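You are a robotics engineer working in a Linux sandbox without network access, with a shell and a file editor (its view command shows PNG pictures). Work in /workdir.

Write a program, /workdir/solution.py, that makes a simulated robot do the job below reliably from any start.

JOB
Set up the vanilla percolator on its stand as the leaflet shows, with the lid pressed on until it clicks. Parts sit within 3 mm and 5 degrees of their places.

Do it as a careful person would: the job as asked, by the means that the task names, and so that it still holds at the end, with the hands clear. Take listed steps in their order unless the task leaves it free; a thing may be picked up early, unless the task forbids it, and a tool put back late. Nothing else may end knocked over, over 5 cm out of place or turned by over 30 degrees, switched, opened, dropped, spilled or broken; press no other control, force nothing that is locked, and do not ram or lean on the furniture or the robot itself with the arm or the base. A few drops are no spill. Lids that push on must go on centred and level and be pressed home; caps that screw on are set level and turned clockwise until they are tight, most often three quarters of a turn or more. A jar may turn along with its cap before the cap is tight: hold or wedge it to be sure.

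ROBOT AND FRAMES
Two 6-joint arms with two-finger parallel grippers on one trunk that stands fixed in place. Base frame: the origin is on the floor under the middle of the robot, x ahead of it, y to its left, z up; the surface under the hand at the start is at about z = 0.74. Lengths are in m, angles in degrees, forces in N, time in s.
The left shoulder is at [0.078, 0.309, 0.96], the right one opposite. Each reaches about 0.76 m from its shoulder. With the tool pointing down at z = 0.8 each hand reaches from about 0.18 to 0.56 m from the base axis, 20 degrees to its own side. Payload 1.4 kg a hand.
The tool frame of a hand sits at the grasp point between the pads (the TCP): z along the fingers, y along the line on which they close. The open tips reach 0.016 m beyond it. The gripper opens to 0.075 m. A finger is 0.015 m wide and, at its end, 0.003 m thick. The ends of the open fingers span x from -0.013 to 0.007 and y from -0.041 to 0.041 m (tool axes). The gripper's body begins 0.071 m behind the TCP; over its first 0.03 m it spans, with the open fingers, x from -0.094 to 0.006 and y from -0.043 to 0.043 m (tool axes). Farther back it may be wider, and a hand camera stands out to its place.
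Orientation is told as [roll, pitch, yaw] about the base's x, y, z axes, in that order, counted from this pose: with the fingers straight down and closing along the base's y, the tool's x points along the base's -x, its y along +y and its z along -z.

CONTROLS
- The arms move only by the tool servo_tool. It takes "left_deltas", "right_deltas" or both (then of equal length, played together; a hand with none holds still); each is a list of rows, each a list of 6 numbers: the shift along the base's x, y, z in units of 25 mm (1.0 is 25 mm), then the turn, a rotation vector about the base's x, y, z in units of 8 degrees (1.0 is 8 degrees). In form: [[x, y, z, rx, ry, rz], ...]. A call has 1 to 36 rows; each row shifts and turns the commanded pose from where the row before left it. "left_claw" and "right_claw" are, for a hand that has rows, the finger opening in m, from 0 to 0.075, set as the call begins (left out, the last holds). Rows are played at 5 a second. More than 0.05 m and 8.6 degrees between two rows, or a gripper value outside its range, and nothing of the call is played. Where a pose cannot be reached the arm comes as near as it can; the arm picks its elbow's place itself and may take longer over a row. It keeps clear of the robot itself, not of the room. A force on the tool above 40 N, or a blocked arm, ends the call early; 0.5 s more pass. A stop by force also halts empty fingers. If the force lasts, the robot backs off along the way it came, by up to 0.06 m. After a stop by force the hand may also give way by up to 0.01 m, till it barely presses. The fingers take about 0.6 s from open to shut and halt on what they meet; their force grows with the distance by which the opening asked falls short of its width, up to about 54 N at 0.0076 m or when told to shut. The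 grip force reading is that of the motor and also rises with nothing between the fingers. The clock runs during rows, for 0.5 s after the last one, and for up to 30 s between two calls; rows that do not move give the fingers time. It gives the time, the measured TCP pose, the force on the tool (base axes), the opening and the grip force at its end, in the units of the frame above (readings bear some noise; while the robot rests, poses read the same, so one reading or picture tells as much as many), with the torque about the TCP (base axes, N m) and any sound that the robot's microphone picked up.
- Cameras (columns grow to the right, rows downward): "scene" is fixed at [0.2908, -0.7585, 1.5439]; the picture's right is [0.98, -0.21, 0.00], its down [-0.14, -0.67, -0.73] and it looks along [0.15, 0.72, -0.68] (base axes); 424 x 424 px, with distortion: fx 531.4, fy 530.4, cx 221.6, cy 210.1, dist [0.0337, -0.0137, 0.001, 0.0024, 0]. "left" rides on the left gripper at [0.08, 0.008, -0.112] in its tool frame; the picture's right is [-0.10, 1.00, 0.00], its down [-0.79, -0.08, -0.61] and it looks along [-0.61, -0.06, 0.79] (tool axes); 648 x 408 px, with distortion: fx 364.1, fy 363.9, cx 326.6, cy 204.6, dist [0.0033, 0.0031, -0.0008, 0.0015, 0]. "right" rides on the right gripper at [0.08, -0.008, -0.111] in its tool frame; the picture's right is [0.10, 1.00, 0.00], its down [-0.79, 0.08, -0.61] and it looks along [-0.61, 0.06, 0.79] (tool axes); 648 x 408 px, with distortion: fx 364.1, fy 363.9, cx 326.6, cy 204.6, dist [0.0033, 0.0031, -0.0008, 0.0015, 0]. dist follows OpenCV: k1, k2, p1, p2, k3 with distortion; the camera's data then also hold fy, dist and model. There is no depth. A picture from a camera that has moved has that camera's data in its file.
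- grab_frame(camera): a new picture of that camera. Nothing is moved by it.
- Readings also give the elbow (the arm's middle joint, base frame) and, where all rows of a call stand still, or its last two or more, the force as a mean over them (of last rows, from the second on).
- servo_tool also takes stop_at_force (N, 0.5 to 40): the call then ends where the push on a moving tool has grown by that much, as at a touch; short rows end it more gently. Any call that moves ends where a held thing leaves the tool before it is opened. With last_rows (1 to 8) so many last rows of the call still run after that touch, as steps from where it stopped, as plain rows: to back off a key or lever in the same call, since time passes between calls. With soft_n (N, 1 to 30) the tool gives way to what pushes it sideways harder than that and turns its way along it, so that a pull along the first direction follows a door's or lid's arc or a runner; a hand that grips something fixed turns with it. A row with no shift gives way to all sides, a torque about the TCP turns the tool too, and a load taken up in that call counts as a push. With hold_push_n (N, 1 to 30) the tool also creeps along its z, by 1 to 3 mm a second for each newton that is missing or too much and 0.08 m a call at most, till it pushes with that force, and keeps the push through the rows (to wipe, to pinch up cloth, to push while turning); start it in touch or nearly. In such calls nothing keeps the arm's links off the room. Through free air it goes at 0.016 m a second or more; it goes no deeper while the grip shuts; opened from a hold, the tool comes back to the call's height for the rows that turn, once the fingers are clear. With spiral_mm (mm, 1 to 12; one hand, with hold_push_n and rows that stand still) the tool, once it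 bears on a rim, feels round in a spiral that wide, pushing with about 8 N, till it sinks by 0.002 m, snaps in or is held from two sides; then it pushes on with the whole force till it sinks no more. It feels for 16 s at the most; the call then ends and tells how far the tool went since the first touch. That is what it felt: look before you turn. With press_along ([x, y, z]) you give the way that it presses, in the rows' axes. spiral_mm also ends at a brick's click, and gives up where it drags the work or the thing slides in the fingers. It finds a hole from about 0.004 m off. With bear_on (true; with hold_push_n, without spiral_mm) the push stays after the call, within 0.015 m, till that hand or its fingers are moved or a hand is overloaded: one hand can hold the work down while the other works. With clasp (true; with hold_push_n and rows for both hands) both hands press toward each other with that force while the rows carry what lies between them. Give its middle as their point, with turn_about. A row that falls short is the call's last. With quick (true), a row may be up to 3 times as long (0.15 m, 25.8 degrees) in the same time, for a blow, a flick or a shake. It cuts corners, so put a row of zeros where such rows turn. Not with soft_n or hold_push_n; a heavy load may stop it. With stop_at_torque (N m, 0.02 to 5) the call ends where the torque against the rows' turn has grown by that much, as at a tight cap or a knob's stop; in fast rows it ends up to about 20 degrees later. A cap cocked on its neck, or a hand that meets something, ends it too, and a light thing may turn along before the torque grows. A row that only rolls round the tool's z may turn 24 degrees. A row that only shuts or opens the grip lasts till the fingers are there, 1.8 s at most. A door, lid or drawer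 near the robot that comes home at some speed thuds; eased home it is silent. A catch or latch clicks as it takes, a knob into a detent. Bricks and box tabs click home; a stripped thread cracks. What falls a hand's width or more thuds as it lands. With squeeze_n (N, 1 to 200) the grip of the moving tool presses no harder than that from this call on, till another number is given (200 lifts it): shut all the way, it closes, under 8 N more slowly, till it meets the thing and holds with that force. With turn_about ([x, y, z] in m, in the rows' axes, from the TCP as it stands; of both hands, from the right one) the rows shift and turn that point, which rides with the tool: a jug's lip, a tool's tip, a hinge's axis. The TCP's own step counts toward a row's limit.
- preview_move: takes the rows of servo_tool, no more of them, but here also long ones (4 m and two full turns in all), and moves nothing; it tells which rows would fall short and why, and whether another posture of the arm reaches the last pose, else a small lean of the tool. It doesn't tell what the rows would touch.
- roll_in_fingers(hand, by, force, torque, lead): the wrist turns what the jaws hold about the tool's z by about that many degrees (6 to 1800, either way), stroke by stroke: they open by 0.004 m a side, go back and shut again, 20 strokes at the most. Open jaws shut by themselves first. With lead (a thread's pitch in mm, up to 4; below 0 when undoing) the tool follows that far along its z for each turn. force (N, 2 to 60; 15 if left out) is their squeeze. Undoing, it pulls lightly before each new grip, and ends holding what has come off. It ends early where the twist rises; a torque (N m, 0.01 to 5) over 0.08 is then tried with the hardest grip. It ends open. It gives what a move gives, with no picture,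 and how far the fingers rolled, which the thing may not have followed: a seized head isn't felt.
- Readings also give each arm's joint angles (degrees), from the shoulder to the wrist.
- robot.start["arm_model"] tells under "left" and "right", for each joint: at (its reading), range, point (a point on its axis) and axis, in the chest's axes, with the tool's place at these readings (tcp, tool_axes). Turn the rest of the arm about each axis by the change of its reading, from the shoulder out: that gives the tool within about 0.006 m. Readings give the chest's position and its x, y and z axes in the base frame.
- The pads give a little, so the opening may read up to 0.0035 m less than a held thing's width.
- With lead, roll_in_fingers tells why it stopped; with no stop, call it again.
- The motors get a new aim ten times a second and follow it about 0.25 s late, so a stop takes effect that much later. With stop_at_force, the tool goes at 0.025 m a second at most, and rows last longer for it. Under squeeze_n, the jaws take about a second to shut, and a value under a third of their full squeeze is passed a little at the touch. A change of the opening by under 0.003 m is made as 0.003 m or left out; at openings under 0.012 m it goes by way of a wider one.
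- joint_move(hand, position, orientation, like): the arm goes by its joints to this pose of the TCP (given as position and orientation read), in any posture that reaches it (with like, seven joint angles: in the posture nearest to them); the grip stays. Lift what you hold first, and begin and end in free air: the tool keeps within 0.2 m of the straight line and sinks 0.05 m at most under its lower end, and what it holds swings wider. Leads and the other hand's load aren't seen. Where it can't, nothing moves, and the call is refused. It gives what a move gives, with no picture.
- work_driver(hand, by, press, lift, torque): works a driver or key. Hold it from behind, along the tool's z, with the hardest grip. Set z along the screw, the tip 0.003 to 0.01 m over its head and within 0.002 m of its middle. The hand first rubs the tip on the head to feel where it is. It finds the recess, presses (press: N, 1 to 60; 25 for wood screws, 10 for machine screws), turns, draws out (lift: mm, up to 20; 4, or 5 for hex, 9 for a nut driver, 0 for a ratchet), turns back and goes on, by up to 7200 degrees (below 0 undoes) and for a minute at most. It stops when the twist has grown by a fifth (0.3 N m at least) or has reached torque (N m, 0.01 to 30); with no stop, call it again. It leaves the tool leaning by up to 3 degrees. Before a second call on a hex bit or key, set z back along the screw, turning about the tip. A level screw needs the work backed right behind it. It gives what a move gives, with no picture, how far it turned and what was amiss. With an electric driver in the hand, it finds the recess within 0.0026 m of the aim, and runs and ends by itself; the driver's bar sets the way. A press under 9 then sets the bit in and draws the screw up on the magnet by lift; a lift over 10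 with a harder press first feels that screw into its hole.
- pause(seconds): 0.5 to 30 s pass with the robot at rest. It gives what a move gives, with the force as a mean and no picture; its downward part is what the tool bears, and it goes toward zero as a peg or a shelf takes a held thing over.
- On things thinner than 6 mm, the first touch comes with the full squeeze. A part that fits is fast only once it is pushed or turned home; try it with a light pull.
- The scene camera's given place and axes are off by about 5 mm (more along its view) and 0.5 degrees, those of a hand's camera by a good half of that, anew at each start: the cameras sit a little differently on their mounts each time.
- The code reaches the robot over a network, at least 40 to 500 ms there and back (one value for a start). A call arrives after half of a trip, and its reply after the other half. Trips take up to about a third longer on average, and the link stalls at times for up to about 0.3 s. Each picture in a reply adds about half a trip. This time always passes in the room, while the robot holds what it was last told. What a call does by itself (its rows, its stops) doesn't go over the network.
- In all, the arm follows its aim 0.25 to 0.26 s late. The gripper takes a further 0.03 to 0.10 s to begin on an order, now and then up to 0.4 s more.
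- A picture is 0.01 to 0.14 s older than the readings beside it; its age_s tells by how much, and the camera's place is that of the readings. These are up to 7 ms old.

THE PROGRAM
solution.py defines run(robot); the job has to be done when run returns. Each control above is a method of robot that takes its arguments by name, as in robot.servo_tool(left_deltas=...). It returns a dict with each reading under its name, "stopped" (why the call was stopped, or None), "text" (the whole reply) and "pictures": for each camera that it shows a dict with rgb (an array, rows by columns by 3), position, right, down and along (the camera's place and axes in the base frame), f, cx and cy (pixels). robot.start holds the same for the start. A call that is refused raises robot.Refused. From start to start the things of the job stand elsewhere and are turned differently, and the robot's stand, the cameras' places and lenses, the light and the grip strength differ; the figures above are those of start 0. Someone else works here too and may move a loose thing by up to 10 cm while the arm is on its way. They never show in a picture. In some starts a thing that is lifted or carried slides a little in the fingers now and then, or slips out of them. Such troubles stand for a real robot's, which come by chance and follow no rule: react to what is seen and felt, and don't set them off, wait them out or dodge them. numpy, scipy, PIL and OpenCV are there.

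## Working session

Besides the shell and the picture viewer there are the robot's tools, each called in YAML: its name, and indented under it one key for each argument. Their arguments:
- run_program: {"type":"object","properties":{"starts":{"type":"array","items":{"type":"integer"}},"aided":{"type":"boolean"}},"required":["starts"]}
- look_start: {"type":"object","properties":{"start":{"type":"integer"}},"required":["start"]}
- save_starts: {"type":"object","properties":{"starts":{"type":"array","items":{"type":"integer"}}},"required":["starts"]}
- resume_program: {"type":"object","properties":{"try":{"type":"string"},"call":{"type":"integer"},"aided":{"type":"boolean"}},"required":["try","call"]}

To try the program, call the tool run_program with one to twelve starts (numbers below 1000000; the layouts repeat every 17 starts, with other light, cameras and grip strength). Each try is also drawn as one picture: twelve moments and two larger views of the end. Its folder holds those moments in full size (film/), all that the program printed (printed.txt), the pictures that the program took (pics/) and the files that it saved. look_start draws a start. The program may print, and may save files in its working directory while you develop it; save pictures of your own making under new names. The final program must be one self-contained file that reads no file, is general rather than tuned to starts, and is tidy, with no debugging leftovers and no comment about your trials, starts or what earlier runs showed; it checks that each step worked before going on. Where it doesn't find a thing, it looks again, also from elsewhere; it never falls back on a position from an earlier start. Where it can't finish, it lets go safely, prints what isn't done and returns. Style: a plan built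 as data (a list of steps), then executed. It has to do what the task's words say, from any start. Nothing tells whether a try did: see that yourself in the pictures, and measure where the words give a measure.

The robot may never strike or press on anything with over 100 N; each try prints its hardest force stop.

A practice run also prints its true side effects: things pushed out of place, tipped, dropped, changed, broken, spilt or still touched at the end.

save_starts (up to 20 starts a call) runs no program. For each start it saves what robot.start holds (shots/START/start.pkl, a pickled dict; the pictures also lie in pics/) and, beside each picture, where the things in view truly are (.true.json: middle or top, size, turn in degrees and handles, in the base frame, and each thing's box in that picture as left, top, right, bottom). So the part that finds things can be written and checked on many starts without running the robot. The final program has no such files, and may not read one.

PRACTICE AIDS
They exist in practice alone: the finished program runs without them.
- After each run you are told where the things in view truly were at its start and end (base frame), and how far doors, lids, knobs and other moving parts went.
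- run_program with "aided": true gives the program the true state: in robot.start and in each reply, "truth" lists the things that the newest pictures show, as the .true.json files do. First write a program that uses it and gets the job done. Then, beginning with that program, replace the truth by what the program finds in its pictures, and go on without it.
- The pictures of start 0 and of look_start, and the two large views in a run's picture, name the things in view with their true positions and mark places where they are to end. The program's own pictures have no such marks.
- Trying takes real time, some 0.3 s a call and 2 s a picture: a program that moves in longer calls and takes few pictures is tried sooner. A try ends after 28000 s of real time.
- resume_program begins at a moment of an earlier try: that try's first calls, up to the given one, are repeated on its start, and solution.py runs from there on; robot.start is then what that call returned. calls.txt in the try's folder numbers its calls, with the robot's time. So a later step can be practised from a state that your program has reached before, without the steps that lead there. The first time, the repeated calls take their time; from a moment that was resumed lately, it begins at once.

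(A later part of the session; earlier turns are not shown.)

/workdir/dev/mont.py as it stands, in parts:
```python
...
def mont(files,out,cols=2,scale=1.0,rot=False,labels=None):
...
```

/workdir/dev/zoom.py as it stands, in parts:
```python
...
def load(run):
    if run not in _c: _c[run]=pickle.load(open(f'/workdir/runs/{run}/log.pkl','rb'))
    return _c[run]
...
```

```bash
cd /workdir && cat dev/calib.py dev/shapes.py dev/errm2.py dev/fing2.py dev/base.py dev/zoom.py dev/mont.py; cat solution.py; python3 tab.py
```

```text
from edge0 import *; from zoom import *
np.set_printoptions(precision=1,suppress=True,linewidth=200)
def rig(g):
    o,n=rrect(20,0,280,640,g['br'],(30,60,1)); o2,n2=rrect(0,0,100-2*g['be'],150-2*g['be'],3,(12,18,0)); o3,n3=rrect(0,0,100-2*g['be2'],150-2*g['be2'],3,(12,18,0))
    post=[(0,g['bh'],''),(g['pr'],g['bh'],'s'),(g['pr'],g['ph'],'c'),(g['nr'],g['ph'],'s'),(g['nr'],g['nh'],'c'),(g['tr'],g['th'],'c'),(0,g['th'],'')]
    lab=[(g['lx']+a*g['lw'],g['ly']+b*g['ll']) for a,b in[(1,1),(-1,1),(-1,-1),(1,-1)]]
    return [Prism(o,-8,0,per=n,levels=(0,1)),Prism(o2,0,g['bh2'],per=n2,levels=(1,)),Prism(o3,g['bz'],g['bh2']-1,per=n3,levels=(0,)),
      Lathe([(g['ri'],g['bh'],'c'),(g['ro'],g['bh'],'c'),(g['ro'],g['rh'],'c'),(g['ri'],g['rh'],'c')],n=40),
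      Lathe(post,(0,g['py'],0),12),Lathe(post,(0,-g['py'],0),12),Prism(lab,0,.3,per=(3,10,3,10),levels=(1,),solid=False)]
G0=dict(br=11.1,be=0.8,be2=0.1,bz=3.6,bh2=15.3,bh=16.5,pr=6.93,ph=85.4,nr=3.42,nh=100.2,tr=1.5,th=103.2,ri=24.75,ro=30,rh=20.8,py=55.1,lx=-109.1,ly=0,lw=6.24,ll=50.2)
def joint(L,sf,G,rigf,S,sigs,free=True,V=None):
    P,pts,H0,g0=sf; idx=list(P); V=V or {i:View(L[i]) for i in idx}; base=[P[i][0] for i in idx]; nc=len(idx); keys=list(G); nk=len(keys)
    if not hasattr(V[idx[0]],'done'):
        for i,b in zip(idx,base): V[i].pose=b.copy(); V[i].done=1
    for sig in sigs:
        H=np.zeros((6*nc+nk,)*2); g=np.zeros(6*nc+nk); pr=rigf(G); dpr=[rigf({**G,k:G[k]+.1}) for k in keys] if free else []; tot=[]
        for a,i in enumerate(idx):
            v=V[i]; Pp,uv,n,I,ok=v.outline(pr,S)
            if ok.sum()<20: continue
            M=inverse(v.pose)@S; eye=inverse(M)[:3,3]; off,w=v.search(uv[ok],n[ok],sig); gg,C=jac(v,M,Pp[ok],n[ok]); J=np.zeros((ok.sum(),6+nk)); J[:,:6]=-np.c_[gg,np.cross(C,gg)]
            for k,d in enumerate(dpr): J[:,6+k]=(((all_edges(d,eye,False)[0]-Pp)[ok]@M[:3,:3].T)*gg).sum(1)/.1
            w=w/(1+(off/sig)**2)**2/max(sig*.5,.5)**2; sel=np.r_[6*a:6*a+6,6*nc:6*nc+nk]; H[np.ix_(sel,sel)]+=J.T@(J*w[:,None]); g[sel]+=J.T@(w*off); tot.append(off); v.res=(I[ok],off,w)
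        d0=np.concatenate([twist_between(b,V[i].pose) for i,b in zip(idx,base)]); d1=np.concatenate([twist_between(V[i].read,V[i].pose) for i in idx]); pw=np.tile(1/np.repeat([.02,.15],3)**2,nc)
        H[:6*nc,:6*nc]+=H0+np.diag(pw); g[:6*nc]+=-H0@d0-pw*d1; H[6*nc:,6*nc:]+=np.eye(nk)*.5
        x=np.linalg.solve(H,g)
        for a,i in enumerate(idx): V[i].pose=nudged(V[i].pose,x[6*a:6*a+6])
        G={k:G[k]+x[6*nc+j] for j,k in enumerate(keys)}
    tot=np.concatenate(tot); print('inl',(abs(tot)<.7).mean().round(2),'med',np.median(abs(tot)).round(2))
    return V,G
if __name__=='__main__':
  for run in sys.argv[1:]:
    L=load(run); sf=pickle.load(open(f'/workdir/runs/{run}/sfm.pkl','rb')); S=stand_pose(L)
    V,G=joint(L,sf,G0,rig,S,[14,12,10,10,8,8,6,6,5,5,4,4,3,3],False)
    V,G=joint(L,sf,G,rig,S,[3,3,2,2,2,1.5,1.5,1.5,1,1,1,1],True,V)
    print({k:round(float(v),2) for k,v in G.items()})
    pickle.dump({i:v.pose for i,v in V.items()},open(f'/workdir/runs/{run}/poses.pkl','wb'))
    mont([V[i].draw([(rig(G),S)],2)[100:816,250:1000] for i in [8,12,27,29]],f'/workdir/pics/m_{run}.png',2)
from edge0 import *; from zoom import *
import calib
def plate(g):
    a,b,c,d,e,f=g['ey'],g['ew'],g['my'],g['mw'],g['ty'],g['tw']
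    o=[(d,-c),(d,c),(b,a),(f,e),(-f,e),(-b,a),(-d,c),(-d,-c),(-b,-a),(-f,-e),(f,-e),(b,-a)]
    return [Prism(o,0,g['h'],holes=[(0,0,g['R']),(0,g['py'],g['r']),(0,-g['py'],g['r'])],per=[4,12,2,3,2,12]*2)]
SH={
'beaker':(lambda g:[Lathe([(0,0,''),(g['rb'],g['hb'],'cs'),(g['rt'],53,''),(g['ro'],g['h'],'c'),(g['ri'],g['h'],'c')],solid=False)],dict(rb=22.5,hb=1,rt=23,ro=24,ri=21.5,h=55.3),56),
'body':(lambda g:[Lathe([(0,0,''),(g['r0'],0,'s'),(g['r1'],g['h1'],''),(g['r1'],g['h2'],''),(g['r'],g['h2'],'cs'),(g['r'],g['f0'],''),(g['fr'],g['f0'],'c'),(g['fr'],g['f1'],'c'),(g['r2'],g['f1'],'cs'),(g['r2'],g['h'],'c'),(g['ri'],g['h'],'c'),(g['ri'],30,''),(0,30,'')])],dict(r0=3,r1=16,h1=22,h2=27,r=26,f0=76,fr=29,f1=79,r2=26,h=90,ri=23),90),
'sieve':(lambda g:[Lathe([(0,0,''),(g['R'],0,'c'),(g['R'],g['t'],'c'),(g['r'],g['t'],'s'),(g['r'],g['h1'],'c'),(g['r2'],g['h'],'c'),(0,g['h'],'')])],dict(R=22.5,t=2,r=5,h1=78,r2=2.5,h=82),82),
'basket':(lambda g:[Lathe([(g['r'],0,'c'),(g['R'],0,'cs'),(g['R'],g['h'],'c'),(g['Ri'],g['h'],'c'),(g['ro'],g['h2'],'c'),(g['r'],g['h2'],'c')])],dict(R=21.8,h=64,Ri=19.5,ro=7.5,r=6,h2=63.5),64),
'spreader':(lambda g:[Lathe([(g['r'],0,''),(g['R'],0,'c'),(g['R'],g['t'],'c'),(g['rh'],g['t2'],'cs'),(g['rh'],g['h'],'c'),(g['r'],g['h'],'c')])],dict(R=22,t=2,t2=3,rh=11,h=12,r=6),12),
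'lid':(lambda g:[Lathe([(0,0,''),(g['R'],0,'cs'),(g['R2'],g['h'],'c'),(g['k0'],g['h'],'s'),(g['k1'],g['H'],'c'),(0,g['H'],'')])],dict(R=29.5,R2=29.3,h=43,k0=8,k1=10.5,H=57),57),
'bridge':(plate,dict(ey=62,ew=9,my=10,mw=28,ty=67,tw=4,h=10,R=16,py=55,r=4.2),10)}
def data(run):
    L=load(run); P=pickle.load(open(f'/workdir/runs/{run}/poses.pkl','rb')); V={}
    for i,p in P.items(): V[i]=View(L[i]); V[i].pose=p
    return L,V
def truth(L,n):
    for e in L:
        for t in e['truth'] or []:
            if n in t['name']: return t
def fit_part(sets,f,G,sigs,free=True):
    keys=list(G); nk=len(keys); ns=len(sets)
    for sig in sigs:
        H=np.zeros((6*ns+nk,)*2); g=np.zeros(6*ns+nk); pr=f(G); dpr=[f({**G,k:G[k]+.1}) for k in keys] if free else []; R=[]
        for a,st in enumerate(sets):
            for v in st['V']:
                Pp,uv,n,I,ok=v.outline(pr,st['pose'])
                if ok.sum()<20: continue
                M=inverse(v.pose)@st['pose']; eye=inverse(M)[:3,3]; off,w=v.search(uv[ok],n[ok],sig); gg,C=jac(v,M,Pp[ok],n[ok]); gg=gg@M[:3,:3]
                J=np.zeros((ok.sum(),6+nk)); J[:,:6]=np.c_[gg,np.cross(Pp[ok],gg)]
                for k,d in enumerate(dpr): J[:,6+k]=((all_edges(d,eye,False)[0]-Pp)[ok]*gg).sum(1)/.1
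                R.append(np.c_[I[ok],off,w]); w=w/(1+(off/sig)**2)**2/max(sig*.5,.5)**2; sel=np.r_[6*a:6*a+6,6*ns:6*ns+nk]; H[np.ix_(sel,sel)]+=J.T@(J*w[:,None]); g[sel]+=J.T@(w*off)
            fl=st.get('flat',0)
            H[6*a:6*a+6,6*a:6*a+6]+=np.diag([1e4,1e4,1e4+1e14*fl,1e2+1e12*fl,1e2+1e12*fl,1e2])
        H[6*ns:,6*ns:]+=np.eye(nk)*2; x=np.linalg.solve(H,g)
        for a,st in enumerate(sets): st['pose']=nudged(st['pose'],x[6*a:6*a+6])
        G={k:G[k]+x[6*ns+j] for j,k in enumerate(keys)}
    return G,np.vstack(R)
if __name__=='__main__':
    np.set_printoptions(precision=4,suppress=True,linewidth=200)
    D=[data(r) for r in['005_start15','005_start4','005_start2']]; out=[]
    for n in sys.argv[1:]:
        f,G,h=SH[n]; sets=[]
        for L,V in D:
            t=truth(L,n); pose=frame(np.array(t['centre'])-[0,0,h/2000]); flat=t['tilt']==0
            if flat: pose[2,3]=t['foot_top_z'][0]
            elif t['tilt']>80:
                ax=yawed(t['yaw']-90)@np.array([np.sin(np.radians(t['tilt'])),0,np.cos(np.radians(t['tilt']))]); continue
            else: continue
            c=np.array(t['centre']); vs=[v for v in V.values() if np.linalg.norm(v.pose[:3,3]-c)<.33 and (apply(inverse(v.pose),c)[2]>.05) and v.isfree(v.proj(apply(inverse(v.pose),c[None])))[0]]
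            sets.append(dict(V=vs,pose=pose,flat=flat and n!='bridge',t=t))
        fit_part(sets,f,G,[3,2,2],False); G,R=fit_part(sets,f,G,[2,2,2,1.5,1.5,1.5,1,1,1,1])
        print(n,{k:round(float(v),2) for k,v in G.items()}); print('   ',[(int(i),round(R[R[:,0]==i,2].mean(),2).item(),round((abs(R[R[:,0]==i,1])<.7).mean(),2).item()) for i in np.unique(R[:,0])])
        for st in sets: print('   ',st['pose'][:3,3],st['t']['centre'],len(st['V']))
        st=sets[0]; c=apply(st['pose'],[0,0,h/2000]); vs=sorted(st['V'],key=lambda v:np.linalg.norm(v.pose[:3,3]-c)); lo=min(st['V'],key=lambda v:unit(v.pose[:3,3]-c)[2])
        for v in(vs[0],lo):
            C=apply(inverse(v.pose),c[None]); u=v.proj(C)[0]; r=int(364/C[0,2]*(.072 if n=='bridge' else .03+h/4000))
            out.append(cv2.resize(v.draw([(f(G),st['pose'])],4,(u[0],u[1],r)),(360,360),interpolation=cv2.INTER_AREA))
    mont(out,'/workdir/pics/m.png',4)
from errm import *
from scipy.optimize import least_squares
d=np.radians(1)
def prep(r):
    P=r['P']; com=[(P[1]+P[2])/2,(P[2]+P[3])/2,(P[3]+P[4])/2,P[5]*.6+r['tcp']*.4]; m=[1.2,1,.4,1]; first=[1,2,3,5]
    r['M']=np.array([sum(mm*9.8*np.cross(cc-P[j],-UP) for cc,mm,f in zip(com,m,first) if f>=j) for j in range(6)]); r['tau']=(r['M']*r['A']).sum(1)
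SP={'q':[2*d]*6,'c':[.003]*3+[.4*d]*3,'b':[.003]*3+[1*d]*3,'g':[.3*d,.3*d,1*d,1*d],'G':[.3*d],'l':[3*d]*6,'s':[.3*d]*6,'t':[.4*d]*15,'p':[.002]*9,'k':[.5*d]*3}
def pred(r,x):
    z=lambda k:x.get(k,np.zeros(len(SP[k])))
    dq=z('q')+z('l')*np.radians(r['q']-[20,30,80,45,90,0])+z('s')*np.sign(r.get('dq',0)); dq[1:5]+=z('g')*r['tau'][1:5]; dq[3:]+=z('k')*np.tanh(r['tau'][3:]/.05)
    def about(p,v,t=0): R=turn(v); return frame(p-R@p+t,R)
    T=about(r['P'][0],z('b')[3:]+z('G')*r['M'][0],z('b')[:3])
    for j in range(6):
        v=r['A'][j]*dq[j]; t=0
        if j>0:
            u=unit(r['P'][j]-r['P'][j-1]) if j<4 else r['A'][j-1]; w=np.cross(r['A'][j],u); v=v+z('t')[3*j-3]*u+z('t')[3*j-2]*w
            if 1<j<5: t=np.c_[u,w,r['A'][j]]@z('p')[3*j-6:3*j-3]
        T=T@about(r['P'][j],v,t)
    return nudged(T@r['rd'],z('c'))
def fit(R,kinds):
    S=np.concatenate([SP[k] for k in kinds]); cut=np.cumsum([len(SP[k]) for k in kinds])[:-1]; W=1/np.repeat([.0005,.0015],3)
    un=lambda y:dict(zip(kinds,np.split(y*S,cut)))
    E=lambda y:np.array([twist_between(pred(r,un(y)),r['tr']) for r in R])
    y=np.zeros(len(S)); w=np.ones(len(R))
    for it in range(6):
        e=E(y)
        if it<3: J=np.stack([(E(y+1e-3*v)-e)/1e-3 for v in np.eye(len(S))],-1)
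        if it>1: w=1/(1+((e*W)**2).mean(1)/2)
        A=(J*W[:,None]*np.sqrt(w)[:,None,None]).reshape(-1,len(S)); H=A.T@A+np.eye(len(S)); y=y-np.linalg.solve(H,A.T@(e*W*np.sqrt(w)[:,None]).ravel()+y)
    e=E(y); loo=[]
    for k in range(len(R)):
        a=J[k]*W[:,None]*np.sqrt(w[k]); loo.append(np.linalg.solve(np.eye(6)-a@np.linalg.solve(H,a.T),e[k]*W)/W)
    return un(y),np.array(loo)
if __name__=='__main__':
  D=[]
  for run in['005_start15','005_start4','005_start2']:
    for h in('left','right'):
        R=rows(run,h)
        for a,b in zip(R,R[1:]): b['dq']=b['q']-a['q']
        for r in R: prep(r)
        D.append(R)
  for kinds in ['qcb','qcbg','qcbG','qcbgG','qcbl','qcbs','qcbk','qcbtp','qcbgGs','qcbgGlstpk']:
    o=[]
    for R in D:
        x,res=fit(R,kinds); o.append('%.2f/%.2f'%(np.median(np.linalg.norm(res[:,:3],axis=1))*1e3,np.degrees(np.median(np.linalg.norm(res[:,3:],axis=1)))))
        if kinds in sys.argv[1:]: print({k:(np.r_[v[:3]*1e3,v[3:]/d] if k in'cb' else v/d).round(2).tolist() for k,v in x.items()})
    print(kinds.ljust(12),o)
from edge0 import *; from zoom import *; from base import rpy2R
np.set_printoptions(precision=1,suppress=True,linewidth=200)
Z=[16,8,-5,-20,-40,-58]
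G0=dict(t0=3,t1=4.5,t2=7,t3=13,t4=21,t5=29,f0=-7,f1=-16,f2=-29,f3=-44,f4=-66,f5=-94,i3=.7,i4=2,i5=3,b0=5,b5=5)
def pts(g,w):
    P=[];T=[];I=[]
    for sg in(1,-1):
        yi=np.array([0,0,0,g['i3'],g['i4'],g['i5']])+w*500; yo=np.array([g[f't{k}'] for k in range(6)])+w*500; xb=np.interp(Z,[-58,16],[g['b5'],g['b0']]); xf=[g[f'f{k}'] for k in range(6)]
        lines=[np.c_[xb,sg*yo,Z],np.c_[xf,sg*yi,Z],np.c_[xb,sg*yi,Z],np.array([[xb[0],sg*yi[0],16],[xb[0],sg*yo[0],16]]),np.array([[xb[0],sg*yi[0],16],[xf[0],sg*yi[0],16]])]
        for k,l in enumerate(lines):
            if k in(1,4) and w<.025: continue
            if k==2: continue
            for a,b in zip(l,l[1:]):
                m=3 if k==3 else 6; t=(np.arange(m)+.5)/m; P.append(a+np.outer(t,b-a)); T.append(np.tile(unit(b-a),(m,1))); I+=[k]*m
    return np.vstack(P)*MM,np.vstack(T),np.array(I)
def toolpose(e):
    h=e['cam']; return frame(e['last'][h+'_position'],rpy2R(e['last'][h+'_orientation']))
sets=[]
def addset(es):
    V=[View(e) for e in es]; M=inverse(V[0].read)@toolpose(es[0]); sets.append(dict(V=V,M0=M,M=M.copy(),w=[e['last'][e['cam']+'_grip_width'] for e in es]))
for run in['006_start13','006_start20']:
    for h in('left','right'): addset([e for e in load(run) if e['cam']==h and e['tag']=='open'])
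for run in['005_start15','005_start4','005_start2']:
    for h in('left','right'): addset([e for e in load(run) if e['cam']==h][3::3])
for i in range(17):
    st=pickle.load(open(f'/workdir/shots/{i}/start.pkl','rb')); addset([dict(cam='left',pic=st['pictures']['left'],last=st)])
G=G0; keys=list(G); nk=len(keys); ns=len(sets)
for it,sig in enumerate([10,10,8,8,6,5,4,4,3,3,2,2,1.5,1.5,1,1,1]):
    H=np.zeros((6*ns+nk,)*2); g=np.zeros(6*ns+nk); R=[]
    for a,st in enumerate(sets):
        M=st['M']
        for v,w_ in zip(st['V'],st['w']):
            P,T,I=pts(G,w_); uv=v.proj(apply(M,P)); t=unit(v.proj(apply(M,P+T*1e-4))-uv); n=np.c_[t[:,1],-t[:,0]]
            off,w=v.search(uv,n,sig); gg,C=jac(v,M,P,n); gg=gg@M[:3,:3]; J=np.zeros((len(P),6+nk)); J[:,:6]=np.c_[gg,np.cross(P,gg)]
            if it>3:
                for k,kk in enumerate(keys): J[:,6+k]=((pts({**G,kk:G[kk]+.1},w_)[0]-P)*gg).sum(1)/.1
            R.append(np.c_[I,off,w]); w=w/(1+(off/sig)**2)**2/max(sig*.5,.5)**2; sel=np.r_[6*a:6*a+6,6*ns:6*ns+nk]; H[np.ix_(sel,sel)]+=J.T@(J*w[:,None]); g[sel]+=J.T@(w*off)
        W=1/np.repeat([.003,.006],3)**2; H[6*a:6*a+6,6*a:6*a+6]+=np.diag(W); g[6*a:6*a+6]-=W*twist_between(st['M0'],M)
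    H[6*ns:,6*ns:]+=np.eye(nk)*.5; x=np.linalg.solve(H,g)
    for a,st in enumerate(sets): st['M']=nudged(st['M'],x[6*a:6*a+6])
    G={k:G[k]+x[6*ns+j] for j,k in enumerate(keys)}
R=np.vstack(R); print({k:round(float(v),1) for k,v in G.items()},[(i,(abs(R[R[:,0]==i,1])<.7).mean().round(2)) for i in(0,1,3,4)])
D=np.array([twist_between(st['M0'],st['M'])*np.repeat([1e3,57.3],3) for st in sets]); print(D[:10]); print(D.mean(0),D.std(0)); print(np.array([inverse(st['M0'])[:3,3]*1e3 for st in sets[:12]]).T)
out=[]
for a,k in((1,0),(1,9),(0,7),(2,1)):
    st=sets[a]; v=st['V'][k]; im=cv2.resize((255*(v.rgb/255.)**.6).astype(np.uint8),None,fx=2,fy=2,interpolation=cv2.INTER_CUBIC)
    for u in v.proj(apply(st['M'],pts(G,st['w'][k])[0])): cv2.circle(im,tuple((u*2+.5).round().astype(int)),1,(255,0,0),-1)
    out.append(im[250:700,270:1000])
mont(out,'../pics/m.png',2)
import numpy as np, pickle, os, time, sys
from scipy.spatial.transform import Rotation as Rot
R0=np.diag([-1.,1,-1])
def rpy2R(o): return Rot.from_euler('xyz',o,degrees=True).as_matrix()@R0
def R2rpy(R): return Rot.from_matrix(R@R0).as_euler('xyz',degrees=True)
class X:
    def __init__(s,robot):
        s.r=robot; s.last=robot.start; s.log=[]
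        s.cmd={h:(np.array(robot.start[h+'_position']),rpy2R(robot.start[h+'_orientation'])) for h in('left','right')}
    def pose(s,h): return np.array(s.last[h+'_position']),rpy2R(s.last[h+'_orientation'])
    def move(s,h,p,o,claw=None,step=0.03,astep=7,hold=1,**k):
        p0,Ra=s.cmd[h]; R=rpy2R(o); p=np.array(p,float)
        rv=Rot.from_matrix(R@Ra.T).as_rotvec(degrees=True)
        n=int(max(1,np.ceil(np.linalg.norm(p-p0)/step),np.ceil(np.linalg.norm(rv)/astep)))
        rows=[list((p-p0)/n/0.025)+list(rv/n/8)]*n+[[0]*6]*hold
        a={h+'_deltas':[[float(v) for v in r] for r in rows]}
        if claw is not None: a[h+'_claw']=claw
        t=time.time()
        r=s.r.servo_tool(**a,**k); s.last=r; s.cmd[h]=(p,R)
        print('move',h,p,o,'->',r[h+'_position'],r[h+'_orientation'],'F',r[h+'_wrist_force'],r['stopped'],'t',r['time'],'pics',list(r.get('pictures',{})),'real',round(time.time()-t,2))
        return r
    def snap(s,c,tag=''):
        t=time.time()
        r=s.r.grab_frame(camera=c)
        s.log.append(dict(tag=tag,cam=c,r=r,last={k:v for k,v in s.last.items() if k!='pictures'}))
        print('snap',c,tag,round(time.time()-t,2))
        return r
    def save(s): pickle.dump(s.log,open('log.pkl','wb'))
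import pickle,numpy as np
from PIL import Image
from mont import mont
_c={}
def load(run):
    if run not in _c: _c[run]=pickle.load(open(f'/workdir/runs/{run}/log.pkl','rb'))
    return _c[run]
def crop(run,i,cx,cy,r,size=430,gamma=1):
    "cx,cy in the upright (rotated) picture"
    a=load(run)[i]['pic']['rgb'][::-1,::-1]
    a=(255*(a/255.)**gamma).astype(np.uint8)
    return Image.fromarray(a).crop((cx-r,cy-r,cx+r,cy+r)).resize((size,size),Image.BICUBIC)
import sys
from PIL import Image, ImageDraw
def mont(files,out,cols=2,scale=1.0,rot=False,labels=None):
    ims=[f if isinstance(f,Image.Image) else (Image.open(f).convert('RGB') if isinstance(f,str) else Image.fromarray(f)) for f in files]
    if rot: ims=[i.rotate(180) for i in ims]
    if scale!=1: ims=[i.resize((int(i.width*scale),int(i.height*scale)),Image.LANCZOS) for i in ims]
    w=max(i.width for i in ims); h=max(i.height for i in ims)
    rows=(len(ims)+cols-1)//cols
    W=Image.new('RGB',(w*cols,h*rows))
    for k,i in enumerate(ims):
        W.paste(i,(w*(k%cols),h*(k//cols)))
        t=labels[k] if labels else (files[k].split('/')[-1] if isinstance(files[k],str) else str(k))
        ImageDraw.Draw(W).text((w*(k%cols)+3,h*(k//cols)+2),str(t),fill=(255,255,0))
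    W.save(out)
if __name__=='__main__':
    mont(sys.argv[4:],sys.argv[1],int(sys.argv[2]),float(sys.argv[3]))
import sys; sys.path.insert(0,'/workdir/dev')
from scan import *
def run(robot):
    x=Scan(robot)
    home={h:(np.array([0.27,s*0.36,0.97]),rpy2R([0,0,0])) for h,s in(('left',1),('right',-1))}
    x.go('right',*home['right']); x.snap('right','home'); x.go('left',*home['left']); x.snap('left','home')
    S=np.array(x.truth('bridge')['centre'])+[-0.08,-0.2,0.0]
    for h in('right','left'):
        sg=1 if h=='left' else -1
        x.go(h,[0.33,sg*0.25,0.96],rpy2R([0,-10,-sg*10])); x.snap(h,'survey')
        for tilt,dist,dy,up in [(15,.3,-25,.06),(15,.3,25,.06),(15,.24,0,.08),(30,.24,0,.11),(30,.3,20,.12),(30,.3,-20,.12),(45,.22,0,.15),(10,.3,0,.07)]:
            x.view(h,S,dist,tilt,dy,'stand',up)
        for w in(.075,.06,.045,.03,.015,0):
            x.go(h,[0.62,sg*.14,0.93],rpy2R([0,-52,-sg*14]),claw=w,hold=4); x.snap(h,'open')
        for w in(0,.015,.03,.045,.06,.075):
            x.go(h,[0.50,sg*.17,0.87],rpy2R([0,-8,-sg*14]),claw=w,hold=4); x.snap(h,'open')
        x.go(h,*home[h])
    x.go('right',[0.38,-0.12,0.90],rpy2R([0,-45,75]))
    for o in([0,0,0],[0,-45,-15],[0,-45,-60],[0,-10,-100],[0,0,50],[0,-45,30]):
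        if x.go('left',[0.42,0.14,0.90],rpy2R(o)): x.snap('right','other'); x.snap('scene','other')
    x.go('right',*home['right']); x.go('left',*home['left'])
    x.save()
== percolator board
   1 [0.53, -0.09, 0.76] -90.0 0 {}
   2 [0.53, 0.01, 0.76] -90.0 0 {}
   3 [0.53, -0.14, 0.76] -90.0 0 {}
   4 [0.53, -0.09, 0.76] -90.0 0 {}
   7 [0.53, -0.04, 0.76] -90.0 0 {}
   11 [0.53, -0.09, 0.76] -90.0 0 {}
   13 [0.53, -0.04, 0.76] -90.0 0 {}
   14 [0.58, -0.14, 0.76] -90.0 0 {}
   16 [0.53, -0.09, 0.76] -90.0 0 {}
== percolator stand
   1 [0.51, -0.09, 0.799] -90.0 0 {}
   2 [0.51, 0.01, 0.799] -90.0 0 {}
   3 [0.51, -0.14, 0.799] -90.0 0 {}
   4 [0.51, -0.09, 0.799] -90.0 0 {}
   7 [0.51, -0.04, 0.799] -90.0 0 {}
   11 [0.51, -0.09, 0.799] -90.0 0 {}
   13 [0.51, -0.04, 0.799] -90.0 0 {}
   14 [0.56, -0.14, 0.799] -90.0 0 {}
   16 [0.51, -0.09, 0.799] -90.0 0 {}
== receiving beaker
   0 [0.451, 0.122, 0.776] 178.0 0 {}
   1 [0.434, 0.072, 0.776] -51.0 0 {}
   2 [0.399, 0.129, 0.776] 25.0 0 {}
   3 [0.375, 0.049, 0.773] -174.0 16 {}
   4 [0.397, 0.077, 0.776] 32.0 0 {}
   5 [0.478, 0.172, 0.776] 41.0 0 {}
   6 [0.484, 0.055, 0.776] 87.0 0 {}
   7 [0.527, 0.291, 0.774] -125.0 21 {}
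   8 [0.425, 0.294, 0.773] 149.0 17 {}
   9 [0.482, 0.062, 0.776] -166.0 0 {}
   10 [0.489, 0.046, 0.776] -90.0 0 {}
   11 [0.528, 0.245, 0.773] 101.0 16 {}
   12 [0.375, -0.003, 0.773] 139.0 16 {}
   13 [0.456, 0.294, 0.773] -32.0 17 {}
   14 [0.508, 0.057, 0.776] -109.0 0 {}
   15 [0.438, 0.068, 0.776] 76.0 0 {}
   16 [0.431, 0.073, 0.776] 150.0 0 {}
== bridge plate
   0 [0.59, 0.16, 0.76] -90.0 0 {}
   1 [0.59, 0.11, 0.76] -90.0 0 {}
   2 [0.59, 0.21, 0.76] -90.0 0 {}
   3 [0.59, 0.06, 0.76] -90.0 0 {}
   4 [0.59, 0.11, 0.76] -90.0 0 {}
   5 [0.64, 0.21, 0.76] -90.0 0 {}
   6 [0.59, 0.06, 0.76] -90.0 0 {}
   7 [0.59, 0.16, 0.76] -90.0 0 {}
   8 [0.59, 0.16, 0.76] -90.0 0 {}
   9 [0.59, 0.11, 0.76] -90.0 0 {}
   10 [0.59, 0.06, 0.76] -90.0 0 {}
   11 [0.59, 0.11, 0.76] -90.0 0 {}
   12 [0.59, 0.06, 0.76] -90.0 0 {}
   13 [0.59, 0.16, 0.76] -90.0 0 {}
   14 [0.64, 0.06, 0.76] -90.0 0 {}
   15 [0.59, 0.11, 0.76] -90.0 0 {}
   16 [0.59, 0.11, 0.76] -90.0 0 {}
== percolator body
   0 [0.41, 0.236, 0.793] 57.0 0 {}
   1 [0.414, 0.275, 0.767] -14.0 86 {}
   2 [0.382, 0.243, 0.785] 157.0 0 {}
   3 [0.501, 0.261, 0.767] -162.0 86 {}
   4 [0.349, 0.161, 0.767] -96.0 86 {}
   5 [0.473, 0.284, 0.793] -157.0 0 {}
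   6 [0.398, 0.08, 0.793] -126.0 0 {}
   7 [0.437, 0.277, 0.793] 16.0 0 {}
   8 [0.484, 0.089, 0.793] -114.0 0 {}
   9 [0.358, 0.218, 0.785] -131.0 0 {}
   10 [0.426, 0.258, 0.767] 167.0 86 {}
   11 [0.407, 0.095, 0.793] 179.0 0 {}
   12 [0.404, 0.112, 0.793] -115.0 0 {}
   13 [0.445, 0.136, 0.793] -57.0 0 {}
   14 [0.523, 0.164, 0.793] 24.0 0 {}
   15 [0.406, 0.193, 0.793] -173.0 0 {}
   16 [0.499, 0.218, 0.793] -142.0 0 {}
== stemmed sieve
   0 [0.363, -0.121, 0.784] 8.0 11 {}
   1 [0.534, -0.263, 0.789] 32.0 0 {}
   2 [0.401, -0.092, 0.789] -166.0 0 {}
   3 [0.413, -0.282, 0.789] 104.0 0 {}
   4 [0.415, -0.184, 0.789] 66.0 0 {}
   5 [0.457, -0.133, 0.789] -42.0 0 {}
   6 [0.41, -0.261, 0.789] 88.0 0 {}
   7 [0.406, -0.139, 0.789] 51.0 0 {}
   8 [0.41, -0.001, 0.789] 95.0 0 {}
   9 [0.374, -0.087, 0.786] -3.0 20 {}
   10 [0.423, -0.306, 0.789] -140.0 0 {}
   11 [0.374, -0.124, 0.786] 15.0 21 {}
   12 [0.366, -0.22, 0.781] 121.0 0 {}
   13 [0.407, 0.044, 0.789] 153.0 0 {}
   14 [0.467, -0.102, 0.789] 0.0 0 {}
   15 [0.477, -0.21, 0.789] 76.0 0 {}
   16 [0.439, -0.228, 0.789] -111.0 0 {}
== vanilla basket
   0 [0.445, -0.334, 0.78] 131.0 0 {}
   1 [0.493, -0.375, 0.78] 95.0 0 {}
   2 [0.341, -0.283, 0.761] 89.0 90 {}
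   3 [0.542, -0.385, 0.78] -118.0 0 {}
   4 [0.414, -0.462, 0.762] 8.0 89 {}
   5 [0.462, -0.263, 0.78] 95.0 0 {}
   6 [0.495, -0.347, 0.78] -178.0 0 {}
   7 [0.425, -0.29, 0.78] -141.0 0 {}
   8 [0.401, -0.283, 0.78] -138.0 0 {}
   9 [0.48, -0.296, 0.78] -19.0 0 {}
   10 [0.413, -0.397, 0.78] 80.0 0 {}
   11 [0.413, -0.407, 0.78] 41.0 0 {}
   12 [0.46, -0.352, 0.78] -114.0 0 {}
   13 [0.434, -0.404, 0.761] -4.0 90 {}
   14 [0.53, -0.506, 0.761] 162.0 90 {}
   15 [0.515, -0.288, 0.78] 5.0 0 {}
   16 [0.445, -0.397, 0.78] 47.0 0 {}
== spreader disc
   0 [0.641, 0.0, 0.754] 124.0 0 {}
   1 [0.607, -0.066, 0.754] -31.0 0 {}
   2 [0.661, 0.121, 0.754] -172.0 0 {}
   3 [0.592, -0.262, 0.76] -108.0 16 {}
   4 [0.646, -0.07, 0.754] -147.0 0 {}
   5 [0.7, 0.021, 0.754] 150.0 0 {}
   6 [0.538, -0.256, 0.754] -176.0 0 {}
   7 [0.625, -0.151, 0.754] 86.0 0 {}
   8 [0.55, -0.155, 0.754] -80.0 0 {}
   9 [0.612, -0.205, 0.754] -15.0 0 {}
   10 [0.621, -0.273, 0.754] 71.0 0 {}
   11 [0.637, -0.1, 0.754] -178.0 0 {}
   12 [0.531, -0.254, 0.754] 9.0 0 {}
   13 [0.507, -0.162, 0.754] -116.0 0 {}
   14 [0.704, -0.177, 0.754] -124.0 0 {}
   15 [0.656, -0.155, 0.754] -95.0 0 {}
   16 [0.605, -0.028, 0.754] -99.0 0 {}
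== percolator lid
   0 [0.542, -0.32, 0.776] 77.0 0 {}
   1 [0.647, -0.414, 0.774] 72.0 14 {}
   2 [0.472, -0.262, 0.776] -63.0 0 {}
   3 [0.647, -0.424, 0.776] 34.0 0 {}
   4 [0.602, -0.343, 0.776] 39.0 0 {}
   5 [0.569, -0.295, 0.776] -33.0 0 {}
   6 [0.59, -0.431, 0.776] 77.0 0 {}
   7 [0.538, -0.296, 0.776] 81.0 0 {}
   8 [0.544, -0.224, 0.776] 89.0 0 {}
   9 [0.608, -0.364, 0.776] 73.0 0 {}
   10 [0.618, -0.419, 0.776] 123.0 0 {}
   11 [0.6, -0.31, 0.776] 2.0 0 {}
   12 [0.604, -0.373, 0.776] -147.0 0 {}
   13 [0.601, -0.326, 0.776] -159.0 0 {}
   14 [0.533, -0.373, 0.776] 92.0 0 {}
   15 [0.44, -0.428, 0.774] -171.0 11 {}
   16 [0.626, -0.262, 0.776] -144.0 0 {}
{'percolator board', 'stapler arm', 'percolator lid', 'tape dispenser', 'vanilla basket', 'spreader disc', 'cheesecloth', 'bridge plate', 'receiving beaker', 'percolator body', 'stapler', 'percolator stand', 'packing slip', 'stemmed sieve'}
```

View /workdir/start0/pics/000_scene.png

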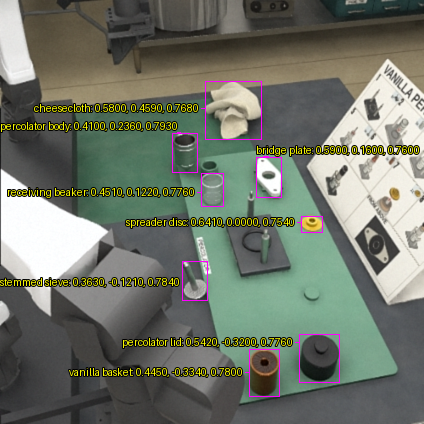

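```bash
cd /workdir/dev && export OMP_NUM_THREADS=1 OPENBLAS_NUM_THREADS=1 && python3 -c "
from zoom import *
L=load('005_start4')
for i,e in enumerate(L): print(i,e['cam'],e['tag'],e['last'].get(e['cam']+'_position'),e['last'].get(e['cam']+'_orientation'))
idx=[3,4,5,8,22,23,24,27]
mont([L[i]['pic']['rgb'][::-1,::-1] for i in idx],'../pics/m.png',2,labels=idx)
"; cat ../runs/005_start4/calls.txt | head -5; ls ../runs/005_start4
```

```text
0 scene start None None
1 left start [0.2972, 0.4089, 0.9711] [1.0, -0.2, 0.1]
2 right start [0.3051, -0.2498, 0.972] [0.1, 0.2, -0.1]
3 right home [0.2673, -0.4215, 0.9691] [0.0, 0.5, -0.2]
4 left home [0.271, 0.4199, 0.9696] [0.4, 0.3, 0.2]
5 right survey [0.3285, -0.2488, 0.9595] [0.4, -9.6, 10.1]
6 right stand [0.3948, -0.1439, 0.9586] [0.0, -0.1, 24.8]
7 right stand [0.4311, -0.1263, 0.9138] [0.0, 0.3, 24.9]
8 right stand [0.3778, -0.0901, 0.9129] [0.2, -14.7, 0.2]
9 right stand [0.4238, -0.1913, 0.9148] [-0.3, -14.8, 49.9]
10 right stand [0.4353, -0.1261, 0.898] [0.2, -14.9, 25.1]
11 right stand [0.4229, -0.131, 0.9033] [0.0, -29.8, 25.1]
12 right stand [0.4049, -0.1955, 0.9352] [-0.2, -30.1, 44.9]
13 right stand [0.3594, -0.1049, 0.9361] [0.0, -30.0, 5.3]
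14 right stand [0.4356, -0.1249, 0.9164] [-0.2, -45.3, 24.8]
15 right stand [0.4983, -0.0963, 0.9257] [-0.2, -45.2, 25.1]
16 right stand [0.5013, -0.0943, 0.9614] [0.1, -54.4, 25.0]
17 right stand [0.5041, -0.0908, 0.8863] [-0.2, -40.1, 25.5]
18 right stand [0.457, -0.1168, 0.8947] [-0.1, -30.2, 25.3]
19 right stand [0.398, -0.1442, 0.9372] [0.0, -10.2, 25.3]
20 right sieve [0.3256, -0.2116, 0.9003] [0.1, -4.7, 18.4]
21 right sieve [0.382, -0.1926, 0.8618] [0.0, 9.9, 18.2]
22 right sieve [0.3675, -0.198, 0.8656] [0.0, -9.7, 18.3]
23 right sieve [0.3202, -0.2147, 0.9135] [0.2, -24.9, 18.3]
24 right sieve [0.3256, -0.2128, 0.9028] [-0.1, -5.2, 18.3]
25 right basket [0.3278, -0.4226, 0.8766] [0.0, -4.9, -24.6]
26 right basket [0.3822, -0.447, 0.8374] [0.1, 9.9, -24.4]
27 right basket [0.3698, -0.4412, 0.8404] [0.0, -9.8, -24.4]
28 right basket [0.325, -0.4196, 0.8852] [-0.1, -24.7, -24.3]
29 right basket [0.3307, -0.4221, 0.8767] [0.0, -5.0, -24.5]
30 right lid [0.5081, -0.3358, 0.8899] [-0.1, -5.2, -4.7]
31 right lid [0.5503, -0.3388, 0.8579] [0.2, -9.9, -4.6]
32 right lid [0.5028, -0.3353, 0.8968] [-0.1, -25.0, -4.5]
33 right lid [0.5099, -0.3368, 0.8914] [0.1, -5.2, -4.7]
34 right spreader [0.55, -0.1058, 0.8767] [0.3, -24.7, 21.0]
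35 left survey [0.3293, 0.2505, 0.9589] [-0.2, -9.7, -10.0]
36 left stand [0.4574, 0.0286, 0.9143] [0.4, -14.7, -65.6]
37 left stand [0.3844, -0.0544, 0.9145] [-0.3, -14.9, -15.8]
38 left stand [0.4449, -0.0361, 0.9014] [0.2, -15.4, -40.9]
39 left stand [0.438, -0.0284, 0.902] [-0.1, -29.5, -40.6]
40 left stand [0.3714, -0.039, 0.9361] [-0.2, -29.8, -21.1]
41 left stand [0.4358, 0.0436, 0.9383] [0.1, -30.0, -60.7]
42 left stand [0.449, -0.0371, 0.9198] [-0.2, -45.1, -40.8]
43 left stand [0.5025, -0.0809, 0.93] [-0.2, -45.2, -40.7]
44 left stand [0.5037, -0.0831, 0.963] [-0.1, -54.6, -40.7]
45 left stand [0.5102, -0.0905, 0.8894] [0.0, -40.0, -40.9]
46 left stand [0.4676, -0.0535, 0.8975] [0.0, -29.5, -41.0]
47 left stand [0.4174, -0.0099, 0.9379] [0.0, -10.2, -40.9]
48 left beaker [0.3208, 0.1257, 0.8876] [0.1, -4.7, -33.3]
49 left beaker [0.3703, 0.0924, 0.8501] [0.1, 10.0, -33.5]
50 left beaker [0.357, 0.1023, 0.8525] [-0.1, -9.8, -33.3]
51 left beaker [0.314, 0.1306, 0.8975] [0.0, -24.8, -33.4]
52 left beaker [0.3195, 0.1277, 0.8905] [0.0, -5.0, -33.4]
53 left body [0.2666, 0.1989, 0.8812] [0.1, -4.8, -25.8]
54 left body [0.3188, 0.1757, 0.841] [0.2, 9.8, -25.7]
55 left body [0.3057, 0.1813, 0.8445] [0.1, -9.8, -25.6]
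56 left body [0.2591, 0.2038, 0.8904] [0.1, -25.3, -25.6]
57 left body [0.2651, 0.2017, 0.8806] [0.2, -5.0, -25.7]
58 left bridge [0.5007, 0.1376, 0.8752] [-0.1, -5.0, -19.9]
59 left bridge [0.5413, 0.1257, 0.842] [0.0, -9.9, -19.7]
60 left bridge [0.4963, 0.1417, 0.8844] [0.0, -25.1, -19.7]
61 left bridge [0.5008, 0.1395, 0.8763] [0.1, -5.4, -19.7]
1 2.1 s servo_tool
2 2.3 s grab_frame
3 3.6 s servo_tool
4 3.8 s grab_frame
5 6.3 s servo_tool
calls.txt
film
film.png
log.pkl
log.txt
pics
poses.pkl
printed.txt
sfm.pkl
solution.py
```

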